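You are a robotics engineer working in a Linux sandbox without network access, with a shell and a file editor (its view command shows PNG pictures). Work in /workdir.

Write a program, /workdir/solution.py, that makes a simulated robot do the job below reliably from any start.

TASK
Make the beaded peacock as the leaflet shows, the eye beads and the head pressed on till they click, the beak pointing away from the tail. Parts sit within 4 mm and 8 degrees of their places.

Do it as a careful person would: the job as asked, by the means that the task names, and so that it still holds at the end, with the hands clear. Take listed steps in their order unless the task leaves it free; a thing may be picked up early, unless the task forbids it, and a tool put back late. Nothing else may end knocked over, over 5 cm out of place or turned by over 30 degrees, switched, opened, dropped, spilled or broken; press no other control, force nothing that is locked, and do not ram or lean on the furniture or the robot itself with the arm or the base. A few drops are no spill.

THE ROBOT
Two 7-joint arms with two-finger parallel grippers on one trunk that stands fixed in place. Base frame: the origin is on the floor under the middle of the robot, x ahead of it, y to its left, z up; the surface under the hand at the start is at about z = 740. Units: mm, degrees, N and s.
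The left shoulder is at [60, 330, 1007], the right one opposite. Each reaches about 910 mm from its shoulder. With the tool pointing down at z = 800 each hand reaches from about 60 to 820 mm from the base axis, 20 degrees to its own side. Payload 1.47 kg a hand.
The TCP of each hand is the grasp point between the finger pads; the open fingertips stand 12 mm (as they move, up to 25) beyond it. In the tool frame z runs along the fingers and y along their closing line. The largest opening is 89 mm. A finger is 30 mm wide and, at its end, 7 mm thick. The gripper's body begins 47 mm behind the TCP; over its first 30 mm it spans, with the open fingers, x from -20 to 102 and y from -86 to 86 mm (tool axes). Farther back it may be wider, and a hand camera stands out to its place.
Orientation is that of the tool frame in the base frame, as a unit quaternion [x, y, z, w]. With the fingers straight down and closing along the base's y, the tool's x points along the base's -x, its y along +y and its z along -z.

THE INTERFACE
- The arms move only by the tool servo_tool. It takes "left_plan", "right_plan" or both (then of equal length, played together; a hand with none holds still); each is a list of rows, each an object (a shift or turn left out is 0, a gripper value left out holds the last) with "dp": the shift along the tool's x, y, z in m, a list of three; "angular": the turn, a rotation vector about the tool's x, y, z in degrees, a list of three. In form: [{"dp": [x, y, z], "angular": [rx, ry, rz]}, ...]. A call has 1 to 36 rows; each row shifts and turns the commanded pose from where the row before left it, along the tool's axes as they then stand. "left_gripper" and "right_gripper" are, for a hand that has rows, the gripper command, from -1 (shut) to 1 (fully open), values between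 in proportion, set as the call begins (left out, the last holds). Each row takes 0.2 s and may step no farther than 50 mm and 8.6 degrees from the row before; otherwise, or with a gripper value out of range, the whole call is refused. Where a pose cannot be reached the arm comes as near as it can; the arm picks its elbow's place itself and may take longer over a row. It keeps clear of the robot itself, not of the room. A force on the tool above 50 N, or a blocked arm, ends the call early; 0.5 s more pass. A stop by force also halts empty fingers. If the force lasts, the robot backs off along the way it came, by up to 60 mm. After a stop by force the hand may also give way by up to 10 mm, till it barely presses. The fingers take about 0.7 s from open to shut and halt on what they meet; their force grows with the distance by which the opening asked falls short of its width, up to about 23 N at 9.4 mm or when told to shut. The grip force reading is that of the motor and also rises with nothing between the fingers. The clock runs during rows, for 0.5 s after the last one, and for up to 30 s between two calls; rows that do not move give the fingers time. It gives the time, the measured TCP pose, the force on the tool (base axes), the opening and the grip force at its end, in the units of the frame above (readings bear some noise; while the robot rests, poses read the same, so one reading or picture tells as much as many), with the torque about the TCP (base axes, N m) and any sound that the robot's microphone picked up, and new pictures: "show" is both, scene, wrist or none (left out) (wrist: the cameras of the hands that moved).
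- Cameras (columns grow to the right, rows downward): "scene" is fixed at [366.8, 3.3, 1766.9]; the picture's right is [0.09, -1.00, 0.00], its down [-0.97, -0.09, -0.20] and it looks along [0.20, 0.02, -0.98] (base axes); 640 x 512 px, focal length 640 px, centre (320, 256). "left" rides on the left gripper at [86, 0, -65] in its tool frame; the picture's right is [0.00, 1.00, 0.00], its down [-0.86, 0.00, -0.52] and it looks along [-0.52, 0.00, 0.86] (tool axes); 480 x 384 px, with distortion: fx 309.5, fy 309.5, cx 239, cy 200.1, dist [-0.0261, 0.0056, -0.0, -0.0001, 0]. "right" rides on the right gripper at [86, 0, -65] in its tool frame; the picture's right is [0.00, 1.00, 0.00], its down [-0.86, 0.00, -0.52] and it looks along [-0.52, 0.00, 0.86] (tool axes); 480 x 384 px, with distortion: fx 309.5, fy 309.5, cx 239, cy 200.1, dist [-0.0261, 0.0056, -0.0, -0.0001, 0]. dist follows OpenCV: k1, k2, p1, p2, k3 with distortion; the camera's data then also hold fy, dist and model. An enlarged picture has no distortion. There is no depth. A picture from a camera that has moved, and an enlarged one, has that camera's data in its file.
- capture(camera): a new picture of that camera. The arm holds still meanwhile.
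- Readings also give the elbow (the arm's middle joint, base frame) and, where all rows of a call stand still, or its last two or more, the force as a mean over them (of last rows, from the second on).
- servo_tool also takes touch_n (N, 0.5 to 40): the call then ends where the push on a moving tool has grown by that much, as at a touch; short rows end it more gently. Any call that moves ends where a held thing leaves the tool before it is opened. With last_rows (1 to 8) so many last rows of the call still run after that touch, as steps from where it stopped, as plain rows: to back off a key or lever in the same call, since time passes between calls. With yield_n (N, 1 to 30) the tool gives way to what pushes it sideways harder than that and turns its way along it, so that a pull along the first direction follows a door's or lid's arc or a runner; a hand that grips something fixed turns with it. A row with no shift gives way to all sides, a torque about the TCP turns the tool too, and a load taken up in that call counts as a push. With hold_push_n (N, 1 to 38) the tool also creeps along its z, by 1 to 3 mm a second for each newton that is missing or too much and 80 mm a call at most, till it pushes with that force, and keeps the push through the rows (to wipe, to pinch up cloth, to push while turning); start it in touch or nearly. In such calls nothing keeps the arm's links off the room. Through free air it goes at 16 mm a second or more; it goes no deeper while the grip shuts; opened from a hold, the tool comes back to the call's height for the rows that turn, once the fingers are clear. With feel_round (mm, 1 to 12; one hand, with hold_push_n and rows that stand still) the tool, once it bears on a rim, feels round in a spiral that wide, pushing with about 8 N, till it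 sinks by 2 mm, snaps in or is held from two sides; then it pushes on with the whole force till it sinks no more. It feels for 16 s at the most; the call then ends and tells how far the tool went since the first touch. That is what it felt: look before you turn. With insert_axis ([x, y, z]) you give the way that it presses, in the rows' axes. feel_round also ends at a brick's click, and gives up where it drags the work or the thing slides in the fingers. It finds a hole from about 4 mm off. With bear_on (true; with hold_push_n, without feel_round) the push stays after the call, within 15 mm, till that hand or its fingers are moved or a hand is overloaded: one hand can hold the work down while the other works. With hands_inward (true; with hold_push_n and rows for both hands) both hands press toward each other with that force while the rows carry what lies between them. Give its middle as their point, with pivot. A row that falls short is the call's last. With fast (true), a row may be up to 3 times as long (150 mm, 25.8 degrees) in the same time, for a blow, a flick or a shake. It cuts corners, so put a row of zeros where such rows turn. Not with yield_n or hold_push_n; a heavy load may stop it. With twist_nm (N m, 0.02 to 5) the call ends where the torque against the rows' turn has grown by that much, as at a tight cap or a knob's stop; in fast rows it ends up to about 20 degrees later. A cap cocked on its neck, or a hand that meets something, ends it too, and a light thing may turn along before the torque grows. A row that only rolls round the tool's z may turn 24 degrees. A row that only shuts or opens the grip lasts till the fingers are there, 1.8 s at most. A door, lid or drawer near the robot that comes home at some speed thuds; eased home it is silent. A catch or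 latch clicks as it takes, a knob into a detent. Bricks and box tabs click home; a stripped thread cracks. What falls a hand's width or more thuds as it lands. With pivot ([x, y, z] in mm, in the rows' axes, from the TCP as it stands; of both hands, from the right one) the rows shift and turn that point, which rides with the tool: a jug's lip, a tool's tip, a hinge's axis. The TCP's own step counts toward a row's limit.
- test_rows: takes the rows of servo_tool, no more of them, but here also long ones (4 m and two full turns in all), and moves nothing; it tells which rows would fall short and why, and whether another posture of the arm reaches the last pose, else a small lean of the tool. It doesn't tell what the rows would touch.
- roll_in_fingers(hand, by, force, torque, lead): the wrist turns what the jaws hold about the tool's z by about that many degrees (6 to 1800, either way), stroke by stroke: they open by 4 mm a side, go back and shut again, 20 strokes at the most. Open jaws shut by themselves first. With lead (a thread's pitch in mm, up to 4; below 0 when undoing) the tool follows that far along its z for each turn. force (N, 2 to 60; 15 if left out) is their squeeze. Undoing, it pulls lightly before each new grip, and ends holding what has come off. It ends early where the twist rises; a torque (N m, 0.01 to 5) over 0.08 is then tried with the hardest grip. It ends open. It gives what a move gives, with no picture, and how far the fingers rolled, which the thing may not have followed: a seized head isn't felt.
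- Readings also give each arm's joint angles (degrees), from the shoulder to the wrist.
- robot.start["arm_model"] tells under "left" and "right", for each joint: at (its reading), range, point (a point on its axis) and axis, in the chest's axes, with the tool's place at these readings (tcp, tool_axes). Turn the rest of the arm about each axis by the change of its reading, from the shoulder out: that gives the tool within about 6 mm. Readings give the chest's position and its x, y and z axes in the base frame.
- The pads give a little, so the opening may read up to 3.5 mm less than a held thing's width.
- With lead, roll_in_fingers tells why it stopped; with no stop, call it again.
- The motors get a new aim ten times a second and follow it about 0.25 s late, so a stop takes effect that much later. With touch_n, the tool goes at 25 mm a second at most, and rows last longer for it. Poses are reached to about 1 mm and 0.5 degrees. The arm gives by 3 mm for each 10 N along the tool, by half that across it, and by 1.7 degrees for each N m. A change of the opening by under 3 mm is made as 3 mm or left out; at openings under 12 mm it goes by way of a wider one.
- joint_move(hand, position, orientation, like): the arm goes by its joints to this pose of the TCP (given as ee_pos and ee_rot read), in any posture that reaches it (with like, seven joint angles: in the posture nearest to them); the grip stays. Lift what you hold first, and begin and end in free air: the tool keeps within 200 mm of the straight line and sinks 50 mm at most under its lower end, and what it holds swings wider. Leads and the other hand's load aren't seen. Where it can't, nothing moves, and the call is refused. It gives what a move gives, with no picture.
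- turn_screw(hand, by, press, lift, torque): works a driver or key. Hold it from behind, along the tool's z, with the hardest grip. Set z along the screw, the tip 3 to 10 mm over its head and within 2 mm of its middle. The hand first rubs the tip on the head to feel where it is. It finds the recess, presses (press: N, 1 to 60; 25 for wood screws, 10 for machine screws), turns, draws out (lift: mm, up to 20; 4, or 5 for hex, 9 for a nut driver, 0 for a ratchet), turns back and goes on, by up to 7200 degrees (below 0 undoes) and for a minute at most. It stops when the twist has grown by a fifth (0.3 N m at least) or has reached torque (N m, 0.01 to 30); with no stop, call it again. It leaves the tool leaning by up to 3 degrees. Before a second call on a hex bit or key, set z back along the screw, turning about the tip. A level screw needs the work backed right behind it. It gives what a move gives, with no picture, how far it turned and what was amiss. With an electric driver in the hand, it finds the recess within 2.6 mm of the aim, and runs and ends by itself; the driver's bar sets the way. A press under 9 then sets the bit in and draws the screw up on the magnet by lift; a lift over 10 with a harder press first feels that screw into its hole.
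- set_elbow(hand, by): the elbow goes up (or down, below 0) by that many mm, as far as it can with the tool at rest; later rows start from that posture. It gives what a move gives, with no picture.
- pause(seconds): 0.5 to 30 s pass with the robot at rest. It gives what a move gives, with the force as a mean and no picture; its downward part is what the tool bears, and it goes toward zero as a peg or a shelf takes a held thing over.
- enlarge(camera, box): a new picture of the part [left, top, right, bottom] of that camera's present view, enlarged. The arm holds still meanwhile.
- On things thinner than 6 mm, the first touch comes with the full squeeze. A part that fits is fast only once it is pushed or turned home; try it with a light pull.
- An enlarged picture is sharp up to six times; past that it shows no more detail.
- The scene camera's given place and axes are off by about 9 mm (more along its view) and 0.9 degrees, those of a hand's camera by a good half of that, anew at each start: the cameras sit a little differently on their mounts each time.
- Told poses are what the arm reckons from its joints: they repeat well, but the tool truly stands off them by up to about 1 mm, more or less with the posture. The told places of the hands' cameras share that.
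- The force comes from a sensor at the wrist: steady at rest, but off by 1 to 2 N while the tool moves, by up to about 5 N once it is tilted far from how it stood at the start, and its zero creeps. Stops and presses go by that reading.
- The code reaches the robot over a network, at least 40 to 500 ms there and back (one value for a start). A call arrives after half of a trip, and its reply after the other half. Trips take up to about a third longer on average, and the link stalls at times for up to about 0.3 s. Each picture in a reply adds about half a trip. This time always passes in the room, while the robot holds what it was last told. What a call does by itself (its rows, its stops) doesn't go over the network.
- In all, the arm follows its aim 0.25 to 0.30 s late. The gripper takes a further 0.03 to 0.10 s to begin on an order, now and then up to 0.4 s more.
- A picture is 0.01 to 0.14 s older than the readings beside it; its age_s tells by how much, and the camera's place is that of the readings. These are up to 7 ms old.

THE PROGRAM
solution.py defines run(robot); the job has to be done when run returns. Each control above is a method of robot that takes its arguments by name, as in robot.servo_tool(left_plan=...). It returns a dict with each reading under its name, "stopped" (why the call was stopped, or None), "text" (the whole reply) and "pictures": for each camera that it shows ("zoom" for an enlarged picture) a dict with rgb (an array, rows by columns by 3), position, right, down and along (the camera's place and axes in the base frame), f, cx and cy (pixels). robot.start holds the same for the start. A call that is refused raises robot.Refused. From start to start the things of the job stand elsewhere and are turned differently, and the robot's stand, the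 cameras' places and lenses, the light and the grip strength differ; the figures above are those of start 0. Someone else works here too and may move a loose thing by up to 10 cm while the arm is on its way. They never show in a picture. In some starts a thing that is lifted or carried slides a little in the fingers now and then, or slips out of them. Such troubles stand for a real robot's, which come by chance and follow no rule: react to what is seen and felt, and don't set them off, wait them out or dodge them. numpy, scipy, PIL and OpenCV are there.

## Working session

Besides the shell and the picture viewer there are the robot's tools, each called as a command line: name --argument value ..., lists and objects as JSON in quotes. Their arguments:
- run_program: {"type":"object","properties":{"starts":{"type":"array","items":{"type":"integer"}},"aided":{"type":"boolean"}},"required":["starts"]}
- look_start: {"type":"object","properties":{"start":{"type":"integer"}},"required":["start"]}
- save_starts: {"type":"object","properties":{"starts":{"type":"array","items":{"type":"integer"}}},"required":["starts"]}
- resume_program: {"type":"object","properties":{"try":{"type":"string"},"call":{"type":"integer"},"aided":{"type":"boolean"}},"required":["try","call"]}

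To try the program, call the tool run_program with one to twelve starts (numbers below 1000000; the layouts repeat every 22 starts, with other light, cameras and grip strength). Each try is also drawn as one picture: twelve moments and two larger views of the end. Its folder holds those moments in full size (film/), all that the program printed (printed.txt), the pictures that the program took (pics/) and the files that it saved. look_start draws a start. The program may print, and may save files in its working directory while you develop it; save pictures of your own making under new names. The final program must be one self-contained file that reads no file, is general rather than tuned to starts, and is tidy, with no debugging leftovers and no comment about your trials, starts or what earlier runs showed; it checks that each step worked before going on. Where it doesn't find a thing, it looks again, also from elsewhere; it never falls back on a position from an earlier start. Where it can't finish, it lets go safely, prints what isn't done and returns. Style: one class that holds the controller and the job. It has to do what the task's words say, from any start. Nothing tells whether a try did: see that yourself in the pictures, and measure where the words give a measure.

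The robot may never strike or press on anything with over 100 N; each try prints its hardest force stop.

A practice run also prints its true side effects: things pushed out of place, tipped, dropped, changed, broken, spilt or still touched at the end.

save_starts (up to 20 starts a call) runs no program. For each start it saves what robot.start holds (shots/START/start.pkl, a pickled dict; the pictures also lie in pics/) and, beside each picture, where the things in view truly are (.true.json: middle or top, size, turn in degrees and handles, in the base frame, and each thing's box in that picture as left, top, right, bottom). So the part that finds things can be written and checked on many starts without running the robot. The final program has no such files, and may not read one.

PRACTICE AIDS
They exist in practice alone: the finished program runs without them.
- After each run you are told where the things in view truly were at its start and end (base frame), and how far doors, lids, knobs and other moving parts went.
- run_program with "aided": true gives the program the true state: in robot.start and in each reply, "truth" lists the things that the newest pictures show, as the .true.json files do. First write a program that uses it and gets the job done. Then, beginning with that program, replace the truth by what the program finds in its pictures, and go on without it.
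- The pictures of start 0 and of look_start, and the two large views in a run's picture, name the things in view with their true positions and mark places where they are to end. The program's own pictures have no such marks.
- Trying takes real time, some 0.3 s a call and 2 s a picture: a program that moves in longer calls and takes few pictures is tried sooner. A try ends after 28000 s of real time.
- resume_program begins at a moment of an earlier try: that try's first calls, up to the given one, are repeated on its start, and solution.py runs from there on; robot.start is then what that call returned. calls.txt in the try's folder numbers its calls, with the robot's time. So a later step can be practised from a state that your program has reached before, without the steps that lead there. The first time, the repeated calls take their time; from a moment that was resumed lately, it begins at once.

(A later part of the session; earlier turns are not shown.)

```bash
cd /workdir && cat src/c_arm.py && cat /tmp/h4.py /tmp/h5.py; cat dev/hook.py
```

```text
    # ---------------------------------------------------------------- kinematics

    def forward(self, hand, q):
        """Tool poses, and the joints' points and axes, at a stack of joint angles."""
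        model = self.arms[hand]
        R, p = np.tile(np.eye(3), (len(q), 1, 1)), np.zeros((len(q), 3))
        points, axes = [], []
        for point, axis, step in zip(model.points, model.axes, np.radians(q - model.at).T):
            points.append(p + R @ point)
            axes.append(R @ axis)
            K = np.cross(np.eye(3), axis)
            R = R @ (np.eye(3) + np.sin(step)[:, None, None] * K + (1 - np.cos(step))[:, None, None] * (K @ K))
            p = points[-1] - R @ point
        return p + R @ model.tcp, R @ model.tool, np.stack(points, 1), np.stack(axes, 1)

    def inverse(self, hand, p, R, seed=None):
        """Joint angles for a stack of poses, elbow up unless seeded, and the strain of each (inf: no reach)."""
        if seed is not None:
            return self.converge(hand, p, R, np.array(np.broadcast_to(seed, (len(p), 7)), float), 0)
        guesses = self.first_guesses(hand, p, R)
        q, strain = self.converge(hand, np.tile(p, (3, 1)), np.tile(R, (3, 1, 1)), guesses, 1)
        best = strain.reshape(3, -1).argmin(0) * len(p) + np.arange(len(p))
        return q[best], strain[best]

    def converge(self, hand, p, R, q, easing):
        """Damped least squares from q; `easing` lets the spare joint drift toward an upright elbow."""
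        model = self.arms[hand]
        pull = easing * np.array([0, 0, 0.3, 0, 0.08, 0, 0.03])
        for step in range(30 if easing else 12):
            at, axes_now, points, axes = self.forward(hand, q)
            error = np.c_[(p - at) / 200, np.radians(turn_vector(R @ axes_now.transpose(0, 2, 1)))]
            J = np.concatenate([np.cross(axes, at[:, None] - points) / 200, axes], 2)
            drift = -np.radians(q) * pull * (step < 22)
            damped = J.transpose(0, 2, 1) @ J + 0.002 * np.eye(6)
            change = drift + (J @ np.linalg.solve(damped, (error - (drift[:, None] @ J)[:, 0])[..., None]))[..., 0]
            q = q + np.degrees(change / np.maximum(1, abs(change).max(1, keepdims=True) / 0.5))
            q = np.clip(q, model.low, model.high)
        room = np.minimum(q - model.low, model.high - q)
        strain = (np.maximum(0, 1 - room / 20) ** 2).sum(1) * 2 + (q[:, 2] / 90) ** 2 + (q[:, 4] / 170) ** 2
        return q, np.where((length(error) < 0.004) & (points[:, 5, 2] > TABLE + 70), strain, np.inf)

    def first_guesses(self, hand, p, R):
        """Three stacks of joint angles near the poses: the wrist unrolled, and rolled either way."""
        model = self.arms[hand]
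        out = p - 240 * R[:, :, 2] - model.points[0]
        far = np.clip(length(out) - 40, 220, 620)
        bend = np.degrees(np.arccos((far ** 2 - 298 ** 2 - 351 ** 2) / (2 * 298 * 351)))
        q = np.zeros((len(p), 7))
        q[:, 0] = np.degrees(np.arctan2(out[:, 1], out[:, 0])) * np.sign(model.axes[0, 2])
        q[:, 1] = angle(out, Z) - 0.55 * bend - 10
        q[:, 3] = bend + 23
        axes = self.forward(hand, q)[3]
        roll = angle_about(axes[:, 4], axes[:, 5], np.cross(axes[:, 4], R[:, :, 2]))
        q, R = np.tile(q, (3, 1)), np.tile(R, (3, 1, 1))
        q[len(p):, 4] = np.r_[roll, roll - 180 * np.sign(roll)]
        for joint, column in ((5, 2), (6, 0)):
            _, now, _, axes = self.forward(hand, q)
            q[:, joint] = angle_about(axes[:, joint], now[:, :, column], R[:, :, column])
        return np.clip(q, model.low, model.high)

    def arm_balls(self, hand, q):
        """Balls round the upper arm, the forearm, the housing on its side, and the wrist."""
        p, R, points, axes = self.forward(hand, q)
        knuckle, housing = p - 247 * R[:, :, 2], points[:, 5] + 38 * axes[:, 5]
        centres = [np.linspace(points[:, 0], points[:, 2], 4)[1:], np.linspace(points[:, 3], points[:, 5], 7),
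                   [housing + 60 * unit(points[:, 3] - points[:, 5]), housing],
                   [(points[:, 5] + knuckle) / 2, knuckle, p - 200 * R[:, :, 2]]]
        radii = np.r_[[62] * 10, 50, 52, 55, 52, 46]
        return np.dstack([np.concatenate(centres).transpose(1, 0, 2), np.tile(radii, (len(q), 1))])

    # ---------------------------------------------------------------- obstacles

    def obstacles(self, without=()):
        """The room and everything on the table, as balls and as boxes (p, R, low corner, high corner)."""
        balls = [placed(FILLING[part.kind], part.p, part.R) for part in self.parts
                 if part.state != "held" and not any(part is other for other in without)]
        blocks = []
        for board in self.boards:
            model = BOARDS[board.kind]
            plate = np.r_[-model.half, 0], np.r_[model.half, BOARD_HEIGHT]
            blocks += [(board.p, board.R, *block) for block in [plate] + model.blocks]
            balls.append(placed(np.array([(*peg, z, 2.5) for peg in model.pegs for z in (11, 15)]), board.p, board.R))
        if self.plinth:
            blocks.append((self.plinth.p, self.plinth.R, SLAB * [-1, -1, 0], SLAB))
            balls.append(placed(PLINTH_BALLS, self.plinth.p, self.plinth.R))
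        for p, R, low, high in blocks:
            top = corners(low, high)[[1, 3, 7, 5, 1]]
            balls.append(placed(np.vstack([string(a, b, 0, 6) for a, b in zip(top, top[1:])]), p, R))
        far = np.full(3, 3e3)
        blocks += [(self.corner, np.eye(3), low, high)
                   for low, high in ((-far, far * (1 - Z)), (-far, far * (1 - Y)), (far * (X - 1), far))]
        if self.leaflet:
            blocks.append((self.leaflet.p, self.leaflet.R @ turn(Y, LEAFLET_LEAN), *LEAFLET_ROOM))
        if self.headroom:
            blocks.append((TABLE * Z, np.eye(3), np.array([400.0, -520, 0]), np.array([1100.0, 560, self.headroom])))
        return Record(balls=np.vstack(balls + [self.cloth]), boxes=blocks)

    def ball_clearance(self, world, balls):
        """The least gap between each set of a stack of balls and the world."""
        if len(balls) > BATCH:
            return np.concatenate([self.ball_clearance(world, balls[batch]) for batch in batches(balls)])
        centres, radii = balls[..., :3], balls[..., 3]
        gap = np.min([box_gap((centres - p) @ R, low, high) for p, R, low, high in world.boxes], 0)
        flat = centres.reshape(-1, 3)
        near = world.balls[box_gap(world.balls[:, :3], flat.min(0), flat.max(0)) < radii.max() + world.balls[:, 3] + 40]
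        if len(near):
            squares = (flat ** 2).sum(1)[:, None] + (near[:, :3] ** 2).sum(1) - 2 * flat @ near[:, :3].T
            gap = np.minimum(gap, (np.sqrt(np.maximum(squares, 0)) - near[:, 3]).min(1).reshape(gap.shape))
        return (gap - radii).min(-1)

    def clearance(self, world, p, R, opening):
        """The least gap between the gripper and the world, at a stack of poses."""
        if len(p) > BATCH:
            return np.concatenate([self.clearance(world, p[batch], R[batch], opening) for batch in batches(p)])
        points = np.vstack([corners(low, high) for low, high in hand_boxes(opening)])
        points = np.float32(p[:, None] + np.vstack([points, points * [1, -1, 1]]) @ R.transpose(0, 2, 1))
        gap = np.min([box_gap((points - np.float32(at)) @ np.float32(axes), *np.float32([low, high])).min(1)
                      for at, axes, low, high in world.boxes], 0)
        free = np.flatnonzero(gap > -5)
        balls = np.float32(world.balls[box_gap(world.balls[:, :3], p.min(0), p.max(0)) < 240 + world.balls[:, 3]])
        local = balls[:, :3] @ np.float32(R[free]) - np.float32(p[free, None] @ R[free])
        pose, index = np.nonzero(box_gap(local, np.float32([-60, -92, -185]), np.float32([115, 92, 26]))
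                                 < balls[:, 3] + 30)
        np.minimum.at(gap, free[pose], hand_gap(local[pose, index], opening) - balls[index, 3])
        return np.minimum(gap, 30)

    def path_clearance(self, world, p, R, openings, shifts, margin=1):
        """The least clearance over shifted copies of the poses; one that has lost its margin is followed no further."""
        gap = np.full(len(p), 30.0)
        for shift in shifts:
            for opening in set(openings[gap > margin]):
                free = (gap > margin) & (openings == opening)
                gap[free] = np.minimum(gap[free], self.clearance(world, (p + shift)[free], R[free], opening))
        return gap

import pickle
np.set_printoptions(precision=0, suppress=True, linewidth=200)
def run(robot):
    class Fake: start = pickle.load(open('/workdir/shots/0/start.pkl', 'rb'))
    s = Peacock(Fake); s.robot, s.now = robot, robot.start; s.aim = {h: s.pose(h) for h in HANDS}
    h = 'right'; f = open('log.txt', 'w'); rng = np.random.default_rng(0)
    s.shift(h, 200 * Z)
    def go(q):
        q = np.array(q, float); p, R = s.forward(h, q[None])[:2]; t = s.now['t']
        try:
            r = robot.joint_move(hand=h, position=p[0].tolist(), like=q.tolist(), orientation=Rotation.from_matrix(R[0]).as_quat().tolist())
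            s.note(h, r, p[0], R[0])
        except robot.Refused as e: return 'R'
        return '%d%s' % (abs(s.joints(h) - q).max(), '!' if r['stopped'] else '')
    def home(q):
        for _ in range(3):
            if abs(s.joints(h) - q).max() < 4: return ''
            for st in np.linspace(s.joints(h), q, int(abs(q - s.joints(h)).max() / 40) + 2)[1:]: go(st)
        return '?'
    A = np.array
    cases = [(A([35.2, 34.4, -2.0, 108.5, -16.2, -11.2, 30.0]), A([25.7, 49.7, 0.4, 98.8, -37.2, -63.7, 19.6])),
             (A([36.5, 9.5, -3, 108.6, -14, -11.2, 28]), A([25.7, 24.7, 0.4, 98.8, -37.2, -40, 19.6])),
             (A([-4., 4, -2, 126, 2, 2, -3]), A([-10., 18, 2, 130, -22, -57, 34])),
             (A([10., -4, 5, 141, 28, -10, -142]), A([13., 5, -1, 157, 0, -75, -137]))]
    for a, b in cases:
        d = A([15 - a[0], 0, 0, 0, 0, 0, 0]); a, b = a + d, b + d
        for n in (1, 2, 3):
            row = []
            for k in range(4 if n == 1 else 2):
                e = home(a); q = b + (k > 0) * rng.normal(0, 2, 7)
                row.append(e + '/'.join(go(st) for st in np.linspace(s.joints(h), q, n + 1)[1:]))
            print(b, n, row, file=f, flush=True)

import pickle
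def run(robot):
    class Fake: start = pickle.load(open('/workdir/shots/0/start.pkl', 'rb'))
    s = Peacock(Fake); s.robot, s.now = robot, robot.start; s.aim = {h: s.pose(h) for h in HANDS}
    h = 'right'; rng = np.random.default_rng(5); out = []
    s.shift(h, 150 * Z)
    def target(level):
        while True:
            p = rng.uniform([480, -300, 930], [760, -20, 1060])
            z = unit(rng.normal(size=3) + [0.8, 0.3, 0]) if level else unit(rng.normal(size=3) * 0.7 + [0.4, 0.1, -0.7])
            if z[2] > 0.1 or level and z[2] < -0.4: continue
            R = frame(z, rng.normal(size=3) + [0, 0, 1.2]); q, st = s.inverse(h, p[None], R[None])
            if st[0] < 2.5 and (abs(q[0] - s.joints(h)).max() < 130 or rng.random() < 0.02):
                path = s.forward(h, np.linspace(s.joints(h), q[0], 20))[0]
                if path[:, 2].min() > 880 and path[:, 1].min() > -420 and path[:, 1].max() < 60 or rng.random() < 0.01: return q[0]
    def go(k, mode, stage):
        a, t = s.joints(h), s.now['t']; p, R = s.forward(h, stage[None])[:2]
        try:
            r = robot.joint_move(hand=h, position=p[0].tolist(), like=stage.tolist(), orientation=Rotation.from_matrix(R[0]).as_quat().tolist())
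            ok = s.note(h, r, p[0], R[0])
        except robot.Refused as e: ok = str(e)
        out.append((k, mode, a, stage, s.joints(h), ok, s.now['stopped'], s.now['t'] - t))
        return abs(s.joints(h) - stage).max() < 25
    for k in range(520):
        q = target(k % 2); start = s.joints(h); lim = rng.choice([70, 70, 35, 24, 17])
        stages = np.linspace(start, q, int((abs(q - start) / [70, 70, 70, 70, 70, lim, 70]).max()) + 2)
        for stage in stages[1:]:
            if not go(k, 'lim%d' % lim, stage):
                home = s.arms[h].home.q + [-25, 10, 0, 0, 0, 0, 0]
                for _ in range(3):
                    if all(go(k, 'back', st) for st in np.linspace(s.joints(h), home, int(abs(home - s.joints(h)).max() / 25) + 2)[1:]): break
                break
        if k % 20 == 0: pickle.dump(out, open('moves.pkl', 'wb'))
    pickle.dump(out, open('moves.pkl', 'wb'))


import resource, pickle, time, traceback, os
np.set_printoptions(precision=1, suppress=True, linewidth=200)
cv2.setNumThreads(1)
RESUME = None
STOP_AT = None
SOFT = []
UNSETTLE = []
CROOKED = []
MOVED = []
DUMP = []
ROLL = []
ENDWISE = []
print_ = print
def print(*a, **k):
    if k or 'again' not in str(a[0]): print_(*a, **k)
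class Dev:
    calls = 0; s = None; n = 0; truth = {}
    f = open('log.txt', 'w')
def log(*a): print('%4d %5.0f' % (Dev.calls, Dev.s.now['t'] if Dev.s else 0), *a, file=Dev.f, flush=True)
def r1(x): return np.round(x, 1).tolist()
class Spy:
    def __init__(s, robot): s.r = robot; s.start = robot.start; s.Refused = robot.Refused
    def __getattr__(s, name):
        def call(**k):
            Dev.calls += 1
            try: r = getattr(s.r, name)(**k)
            except s.Refused as e:
                log('REFUSED', name, {a: r1(b) for a, b in k.items() if a in ('position', 'like')}, k.get('hand'), r1(Dev.s.joints(k['hand'])) if 'hand' in k else '', e); raise
            if r.get('stopped') and ('touch_n' not in k or 'touch' not in r['stopped']): log('STOPPED', name, r['stopped'])
            if r.get('heard'): log('HEARD', r['heard'])
            if Dev.trace and name == 'servo_tool':
                h = 'left' if 'left_plan' in k else 'right'
                Dev.trace(h, r, k)
            return r
        return call
Dev.trace = None
def overlay(s, v, things, centre, size=340):
    im = np.ascontiguousarray(np.clip(v.image * 130, 0, 255).astype(np.uint8)[..., ::-1])
    w = s.obstacles(things); w.balls = np.vstack([w.balls[w.balls[:, 3] > 1]] + [placed(FILLING[t.kind], t.p, t.R) for t in things if t.kind in FILLING]); w.boxes = [b for b in w.boxes if b[3][2] < 50] + v.blocks
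    for t in things:
        P, ways, off, noise, st = s.edges_of(v, t, w, 1.2)
        for a, o, n, q in zip(project(v, P)[0], off, noise, st):
            cv2.circle(im, tuple(np.round(a * 16).astype(int)), 10, (0, 255, 0) if q > 0 and abs(o) < 2.5 * n else (0, 255, 255) if q > 0 else (0, 0, 255), -1, cv2.LINE_AA, 4)
    return im
def dump(s, tag, views, things):
    Dev.n += 1
    ims = [cv2.resize(overlay(s, v, things, None), (480, 384), interpolation=cv2.INTER_AREA) for v in views[-4:]]
    if ims: cv2.imwrite('o%03d_%s.jpg' % (Dev.n, tag), np.hstack(ims), [1, 88]); return 'o%03d' % Dev.n
def wrap(name):
    def deco(f):
        old = getattr(Peacock, name)
        setattr(Peacock, name, lambda s, *a, **k: f(lambda: old(s, *a, **k), s, *a, **k))
    return deco
@wrap('fit')
def _(go, s, views, things, *a, **k): Dev.views, Dev.things = views, things; return go()
@wrap('survey')
def _(go, s):
    log('survey')
    try: go()
    except s.Setback as e: log('SETBACK', e); raise
    finally: log('surveyed', s.plinth and (r1(s.plinth.p), r1(turn_vector(s.plinth.R)[2]), 'agree %.2f' % s.agreement(s.plinth)), 'missing', s.missing(), [(p.kind, *np.round(p.p).astype(int).tolist()) for p in s.parts if p.state == 'loose'])
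@wrap('travel')
def _(go, s, hand, p, R, q):
    ok = go()
    if not ok: log('TRAVEL FAILED', hand, r1(p), 'at', r1(s.pose(hand)[0]), 'q', r1(s.joints(hand)), 'want', r1(q), s.now['stopped'])
    return ok
@wrap('bring_camera')
def _(go, s, hand, *a, **k):
    ok = go()
    if not ok: log('NO CAMERA PLACE', hand)
    return ok
@wrap('plan')
def _(go, s, parts, slot):
    t = time.process_time(); p = go(); kind = parts[0].kind
    if p:
        g = s.grasps[kind]; i = p.grasp
        log('== plan', kind, slot, p.hand, 'cost %.1f' % p.cost, r1(p.part.p), 'up %.2f' % p.part.R[2, 2], 'slant %.0f h %.0f w %.1f gc %.1f' % (angle(-g.R[i][:, 2], Z), g.height[i], g.width[i], g.cost[i]), p.rest and ('rest', r1(p.rest.p), 'up %.1f' % p.rest.R[2, 2]), 'cpu %.0f' % (time.process_time() - t))
    else: log('== no plan', kind, slot)
    return p
@wrap('check_part')
def _(go, s, hand, part):
    p0 = part.p; n = Dev.n
    try: go()
    finally: log('check', part.kind, 'moved', r1(part.p - p0), 'agree %.2f of %d' % (s.agreement(part, -1), part.shown[-1]), dump(s, 'check', part.views[-1:], [part]))
@wrap('take')
def _(go, s, plan):
    go()
    if abs(s.grasps[plan.part.kind].R[plan.grasp, 2, 1]) > 0.9:
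        log('ENDWISE'); ENDWISE.remove(plan.part.kind) if plan.part.kind in ENDWISE else 0
    log('took', 'opening %.1f of %.1f' % (s.opening(plan.hand), plan.part.width), 'grip', s.now[plan.hand + '_gripper_force'])
@wrap('lift')
def _(go, s, hand):
    part = s.held[hand]; rows = []
    Dev.trace = lambda h, r, k: rows.append(r1(part.unloaded[2] - r[h + '_wrist_force'][2]))
    try: go()
    finally: Dev.trace = None; log('lift', part.kind, *rows)
@wrap('sight_in')
def _(go, s, hand, slot):
    part = s.held[hand]; site = s.site(part.kind, slot); g0 = part.grip; pl = s.plinth.p
    if (part.kind, slot) in MOVED: MOVED.remove((part.kind, slot)); s.lose(None, 'forced move')
    if (part.kind, slot) in DUMP:
        DUMP.remove((part.kind, slot)); old = s.placings; s.placings = lambda *a: [np.array([np.inf])]
        try: s.free_hand(hand)
        finally: del s.placings
    try: go()
    finally: log('sight', 'grip', r1(part.grip[0] - g0[0]), r1(turn_vector(part.grip[1] @ g0[1].T)), 'mouth', r1(s.site(part.kind, slot).mouth - site.mouth), 'plinth', r1(s.plinth.p - pl), 'doubt %.2f' % s.doubt(*Dev.things[:2], site), [(t.confirmed.astype(int).tolist(), t.shown.tolist()) for t in Dev.things], dump(s, 'sight', Dev.views, Dev.things))
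def traced(name):
    @wrap(name)
    def _(go, s, hand, site, course=None):
        global CLICK_PUSH
        if course: site = s.site(s.held[hand].kind, site)
        p = course.end if course else s.seated_tool(hand, site)[0]; z = course.zero if course else s.force(hand); rows = []
        Dev.trace = lambda h, r, k: rows.append('%s F%s' % (r1((np.array(r[h + '_ee_pos']) - p) @ site.R), r1((np.array(r[h + '_wrist_force']) - z) @ site.R)) + ('*' if r.get('heard') else ''))
        CLICK_PUSH = 42
        if course and s.undone()[0] in SOFT and s.held[hand].width > SHOULDER: CLICK_PUSH = 6; course.hardest = 13
        ok = None
        try: ok = go(); return ok
        finally: Dev.trace = None; log(name, bool(ok), 'opening', s.opening(hand), ' | '.join(rows[name == 'thread':]).replace(', ', ' '))
for n in ('thread', 'push_home'): traced(n)
@wrap('grip_shoulder')
def _(go, s, hand, course):
    e = course.end; go(); log('shoulder rise %.0f' % length(course.end - e), 'width %.1f' % s.held[hand].width, 'opening', s.opening(hand), 'F', r1(s.force(hand) - course.zero), 'push %.1f' % s.push_on(hand, course))
@wrap('check_feathers')
def _(go, s, views):
    fit = s.fit; out = []
    def spy(v, things, *a, **k): fit(v, things, *a, **k); out.append('%.2f/%d' % (s.agreement(things[0]), things[0].shown.sum()))
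    s.fit = spy
    try: go()
    finally: del s.fit
    if out: log('feathers', *out)
@wrap('search_fingers')
def _(go, s, hand, views):
    keep = Dev.views, Dev.things; t = go(); Dev.views, Dev.things = keep; part = s.held[hand]
    log('search_fingers %.2f against %.2f' % (s.agreement(t), s.agreement(part)), r1((t.p - part.p) @ s.pose(hand)[1]), 'TAKEN' * (s.agreement(t) > s.agreement(part) + 0.08).item()); return t
@wrap('settle')
def _(go, s, part): log('settle', part.kind, part.slot); go()
@wrap('plan_combing')
def _(go, s, part):
    t = time.process_time(); p = go()
    log('comb plan', part.kind, r1(part.p), p and (p.hand, 'cost %.1f' % p.cost, 'draw', r1(p.comb.draw), 'off', r1(p.p - part.p), 'z', r1(p.R[:, 2]), 'open %.0f' % p.comb.opening[0], 'rolls' * p.comb.rolls), 'cpu %.0f' % (time.process_time() - t)); return p
@wrap('search_seat')
def _(go, s, kind, slot):
    n = Dev.calls; go()
    if Dev.calls > n: log('search_seat', kind, slot, s.parts[-1].kind, s.parts[-1].state, '%.2f' % s.agreement(s.parts[-1]))
@wrap('leaning_feathers')
def _(go, s, limit):
    r = go(); fs = Dev.things[1:]
    inp = [((f.riders[-1].p - s.site('quill', k).p) @ s.site('quill', k).R)[1] for k, f in enumerate(fs)]
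    log('leans', r1([f.lean for f in fs]), 'in-plane', r1(inp), 'agree', [round(s.agreement(f), 2).item() for f in Dev.things], r1(s.plinth.p), r1(turn_vector(s.plinth.R)[2]), len(Dev.views), dump(s, 'inspect', Dev.views, [p for p in s.parts if p.state == 'set'])); return r
@wrap('right_feather')
def _(go, s, f):
    p = f.p; rows = []; across = s.plinth.R[:, 1]
    Dev.trace = lambda h, r, k: rows.append('%s y%.1f w%.1f g%.0f' % (h[0], (np.array(r[h + '_ee_pos']) - s.plinth.p) @ across - HUB[1], r[h + '_opening'], r[h + '_gripper_force']))
    try: go()
    finally: Dev.trace = None; log('right', f.riders[0].slot, 'lean %.1f seen %.1f agree %.2f/%d' % (f.lean, (f.p - p) @ across, s.agreement(f), f.shown.sum()), ' | '.join(rows[-5:]), dump(s, 'right', Dev.views, [f]))
@wrap('picking_costs')
def _(go, s, hand, part, among=True):
    c, q = go()
    if part.kind in ENDWISE and not part.rests and part.R[2, 2] < 0.5 and length(part.p[:2] - [450, 0]) > 90:
        e = np.where(abs(s.grasps[part.kind].R[:, 2, 1]) > 0.9, c, np.inf)
        if np.isfinite(e).any(): c = e
    return c, q
@wrap('let_go')
def _(go, s, hand, slot):
    part = s.held[hand]; Dev.views = []
    try: go()
    finally:
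        if part.state != 'held':
            site = s.site(part.kind, slot); log('confirm', r1((part.p - site.p) @ site.R), 'tilt %.1f' % angle(part.R[:, 2], site.R[:, 2]), 'roll %.0f' % angle(part.R[:, 0], site.R[:, 0]) * (part.kind == 'head'), part.confirmed.astype(int).tolist(), part.shown.tolist(), dump(s, 'confirm', Dev.views, [part]))
    if (part.kind, slot) in UNSETTLE:
        UNSETTLE.remove((part.kind, slot)); s.lose(part, 'forced loss')
@wrap('sits_right')
def _(go, s, part):
    if (part.kind, part.slot) in CROOKED: CROOKED.remove((part.kind, part.slot)); return False
    return go()
@wrap('advance')
def _(go, s, kind, slot):
    if STOP_AT and kind == STOP_AT: raise KeyboardInterrupt
    if not any(s.held.values()) and s.up_to_date:
        st = {k: v for k, v in vars(s).items() if k not in ('robot', 'now', 'grasps')}
        st['parts'] = [Record(**{**vars(p), 'views': []}) for p in s.parts]
        pickle.dump(st, open('state%04d.pkl' % Dev.calls, 'wb'))
    try:
        if (kind, slot) in ROLL:
            ROLL.remove((kind, slot)); s.raking_combs = lambda *a: []
            Dev.trace = lambda h, r, k: log(r1(r[h + '_ee_pos']), r1(r[h + '_wrist_force']), r['stopped'])
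            try: s.comb([p for p in s.parts if (p.kind, p.state) == (kind, 'loose')])
            finally: del s.raking_combs; Dev.trace = None
        go()
    except s.Setback as e: log('SETBACK', kind, slot, e); raise
def run(robot):
    if RESUME:
        st = pickle.load(open(RESUME, 'rb')); Dev.calls = int(RESUME[-8:-4])
        s = Peacock.__new__(Peacock); s.leaning = None; s.traps = []; s.vain_surveys = 0; vars(s).update(st); s.robot, s.now = Spy(robot), robot.start; s.aim = {h: s.pose(h) for h in HANDS}; s.grasps = {kind: grasp_table(kind) for kind in PROFILES}
    else: s = Peacock(Spy(robot))
    Dev.s = s
    try: s.build()
    except KeyboardInterrupt: pass
    except Exception: log(traceback.format_exc()); print(traceback.format_exc()[-600:]); return
    s.finish(); log('end', 'cpu %.0f' % time.process_time(), 'MB', resource.getrusage(0).ru_maxrss // 1024, s.undone())
```

```bash
cd /workdir && cat /tmp/g.py; python3 /tmp/g.py 2>&1 | tail -50
```

```text
import sys;sys.path[:0]=['/workdir','/workdir/dev']
from data import *
from itertools import combinations
np.set_printoptions(precision=0,suppress=True,linewidth=200)
s=make(pickle.load(open('shots/0/start.pkl','rb')));h='right'
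o=[r for f in ('037','040') for r in pickle.load(open('runs/%s_start131/moves.pkl'%f,'rb')) if r[1] not in('rows','back')]
a,b,g=(np.array([r[k] for r in o]) for k in (2,3,4))
def Zs(q):
    p,R,pts,ax=s.forward(h,q)
    return np.c_[p[:,2],pts[:,5,2],(p-247*R[:,:,2])[:,2],(p-150*R[:,:,2])[:,2],(p+R@[86,0,-65])[:,2],(pts[:,5]+38*ax[:,5])[:,2],pts[:,3,2]],pts[:,3]
names='tcp j6 knuckle flange cam housing elbow'.split()
A,_=Zs(a);B,eb=Zs(b);G,eg=Zs(g);el=length(eb-eg);bad=el>20
for i in np.flatnonzero(bad): print(int(el[i]),A[i,:6],B[i,:6],G[i,[1,5]],b[i],(b-a)[i])
def score(f):
    t=np.sort(f[bad]); return [(int(t[k]),int((f[~bad]>=t[k]).sum())) for k in (0,2,5)]
print('dj6z',score(A[:,1]-B[:,1]),'\nrel',score((A[:,1]-A[:,0])-(B[:,1]-B[:,0])),'\nbelow',score(B[:,0]-B[:,1]),'\nj6',score(-b[:,5]),'\nj2',score((b-a)[:,1]),'\nj246',score((b-a)[:,[1,3,5]]@[1,1,1]))
150 [1028. 1135. 1192. 1127. 1135. 1136.] [1076. 1015. 1090. 1085. 1159. 1008.] [1028. 1054.] [-10.  18.   2. 130. -22. -57.  34.] [ -6.  14.   4.   5. -24. -59.  37.]
194 [1008. 1104. 1159. 1100. 1015. 1116.] [1077.  990. 1066. 1070. 1011.  990.] [1123. 1089.] [  13.    5.   -1.  157.   -0.  -75. -137.] [  3.   9.  -6.  16. -28. -65.   4.]
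132 [1046. 1081. 1126. 1095. 1140. 1108.] [1086. 1016. 1090. 1088. 1169. 1025.] [1042. 1072.] [ 28.  26.   4. 117.  21. -55.   4.] [-21.   4.  -1.   7. -62.   2.  29.]
124 [1054. 1244. 1244. 1169. 1097. 1220.] [1090. 1050. 1106. 1100. 1167. 1024.] [1067. 1035.] [ 11.  27.  -7. 110. -69. -70.  10.] [-3.  9.  8. 20. 64. -3. 17.]
173 [ 943.  968. 1036.  999. 1025.  959.] [ 982.  923.  999.  992. 1053.  926.] [963. 997.] [ 16.  44.   4. 107.   1. -57.  36.] [ 19.  16.   1. -20.  39. -11. -22.]
68 [1007.  991. 1064. 1042. 1100.  987.] [ 993.  914.  989.  991. 1077.  907.] [922. 905.] [ -0.  39.  -1. 118. -28. -71.   4.] [ -4.  15.   2.  -9. -16. -23.  18.]
80 [ 983. 1070. 1126. 1070. 1087. 1056.] [ 997.  965. 1030. 1017. 1064.  946.] [975. 950.] [ -3.  38.  -0. 109. -61. -63.  76.] [ -8.  13.   1.  -0. -30. -53.  31.]
277 [ 965. 1044. 1095. 1044. 1040. 1063.] [960. 882. 957. 959. 987. 889.] [950. 912.] [ 30.  48.  -4. 109.  31. -69. -81.] [-12.  41.  -5. -32. -45. -25.  13.]
265 [ 965.  988. 1058. 1021. 1066.  990.] [1014.  938. 1011. 1012. 1092.  949.] [1008.  970.] [ 36.  42.  -1. 107.  35. -64. -40.] [ 13.  37.  -2. -52.  21. -12. -52.]
128 [1001. 1054. 1115. 1070. 1068. 1039.] [ 936.  901.  967.  955. 1010.  883.] [926. 894.] [-10.  53.  -1.  93. -57. -63.  68.] [-18.   7.   1.  17. -31. -57. -19.]
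221 [1028. 1037. 1101. 1073. 1094. 1054.] [1022.  951. 1011. 1016. 1089.  974.] [ 985. 1021.] [ 35.  53.   6.  84.  54. -68.  -2.] [ -4.  38.   5. -48.   1. -19. -29.]
128 [ 971. 1042. 1083. 1039. 1020. 1015.] [ 953.  916.  990.  976. 1027.  911.] [931. 908.] [ -6.  34.  -2. 129. -25. -66. -33.] [-20.   2.  13.  24.  56. -15. -10.]
288 [ 962.  983. 1053. 1017. 1019.  988.] [963. 909. 984. 976. 956. 911.] [1166. 1190.] [ 17.  41.   6. 117.  -1. -63.  95.] [  6.  11.   1.  -2. -12. -25.  38.]
327 [ 939. 1024. 1083. 1026.  990. 1034.] [1000.  941. 1016. 1010.  977.  936.] [1021.  983.] [  17.   28.   -4.  134.  -16.  -70. -101.] [  6.  10.  -5.   5. -46. -46.  -3.]
67 [1056. 1071. 1116. 1092. 1143. 1042.] [1058. 1001. 1072. 1067. 1125.  988.] [1014.  991.] [  2.  31.  -5. 113. -33. -56. -22.] [ 15.  -2.   0.  16.  49.   5. -44.]
333 [ 968. 1059. 1119. 1059. 1075. 1065.] [ 939.  875.  951.  946. 1028.  878.] [951. 913.] [ 34.  40.   1. 131.  24. -78.  -1.] [ 36.  35.  -4. -10.   9. -61.   5.]
62 [ 930. 1062. 1104. 1035. 1035. 1045.] [1011.  978. 1051. 1035. 1100.  970.] [987. 968.] [  7.  30.   3. 120. -29. -53.  35.] [ -6.  10.  -0.   2.  14. -49. -18.]
306 [ 999. 1028. 1094. 1057. 1062. 1017.] [ 977.  911.  987.  983. 1065.  911.] [ 980. 1018.] [  8.  33.   0. 134.  -1. -74.   4.] [ -3.  13.   0.   8.  30. -38.  47.]
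53 [1013. 1067. 1120. 1078. 1111. 1046.] [1091. 1006. 1082. 1086. 1151. 1007.] [1012.  999.] [ 13.  37.   8. 102.  -5. -50.  42.] [ 22.  14.  -2. -11.  54. -22. -23.]
66 [1037. 1052. 1124. 1089. 1133. 1053.] [ 976.  929. 1002.  992. 1062.  938.] [935. 952.] [ 28.  34.   1. 125.  42. -68.   8.] [ 10.  18.   2.  -1.  41. -37.  33.]
28 [1003. 1038. 1105. 1065. 1102. 1047.] [1034.  976. 1051. 1044. 1099.  981.] [979. 988.] [ 33.  15.   1. 148.  25. -70.  37.] [  5.   9.  -1.   3.  -3. -32.  31.]
241 [ 970.  995. 1056. 1022. 1070.  977.] [ 970.  912.  987.  981. 1056.  910.] [948. 916.] [ -1.  28.  -1. 144. -19. -79. -15.] [  9.   4.   2.  17.  54. -21. -30.]
247 [1024. 1103. 1156. 1104. 1076. 1122.] [1033.  984. 1051. 1044. 1122. 1003.] [1014.  982.] [ 34.  34.   1. 110.  55. -64. -18.] [ 14.   7.   1.  12.  17. -59. -58.]
258 [1029. 1079. 1128. 1089. 1115. 1104.] [1095. 1013. 1089. 1091. 1169. 1018.] [1090. 1052.] [ 14.  29.  -0. 114.  11. -55. -35.] [-10.  14.  -2.  -9. -63. -10.  51.]
153 [1058. 1139. 1173. 1127. 1083. 1110.] [1015.  975. 1049. 1036. 1041.  968.] [ 988. 1012.] [ -6.  29.   5. 123. -29. -56.  90.] [  9.  51.   7. -29.  55. -19. -63.]
73 [ 988. 1002. 1073. 1040. 1090. 1003.] [1032.  999. 1065. 1052. 1125. 1018.] [1011. 1037.] [ 35.  35.  -0. 106.  52. -55. -37.] [ 21.  29.  -3. -47.  50.  -6. -45.]
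dj6z [(3, 747), (49, 267), (64, 155)] 
rel [(47, 362), (63, 230), (80, 152)] 
below [(32, 54), (33, 53), (40, 39)] 
j6 [(50, 148), (54, 109), (55, 101)] 
j2 [(-1, 858), (3, 537), (7, 332)] 
j246 [(-40, 1403), (-39, 1397), (-35, 1363)]
```

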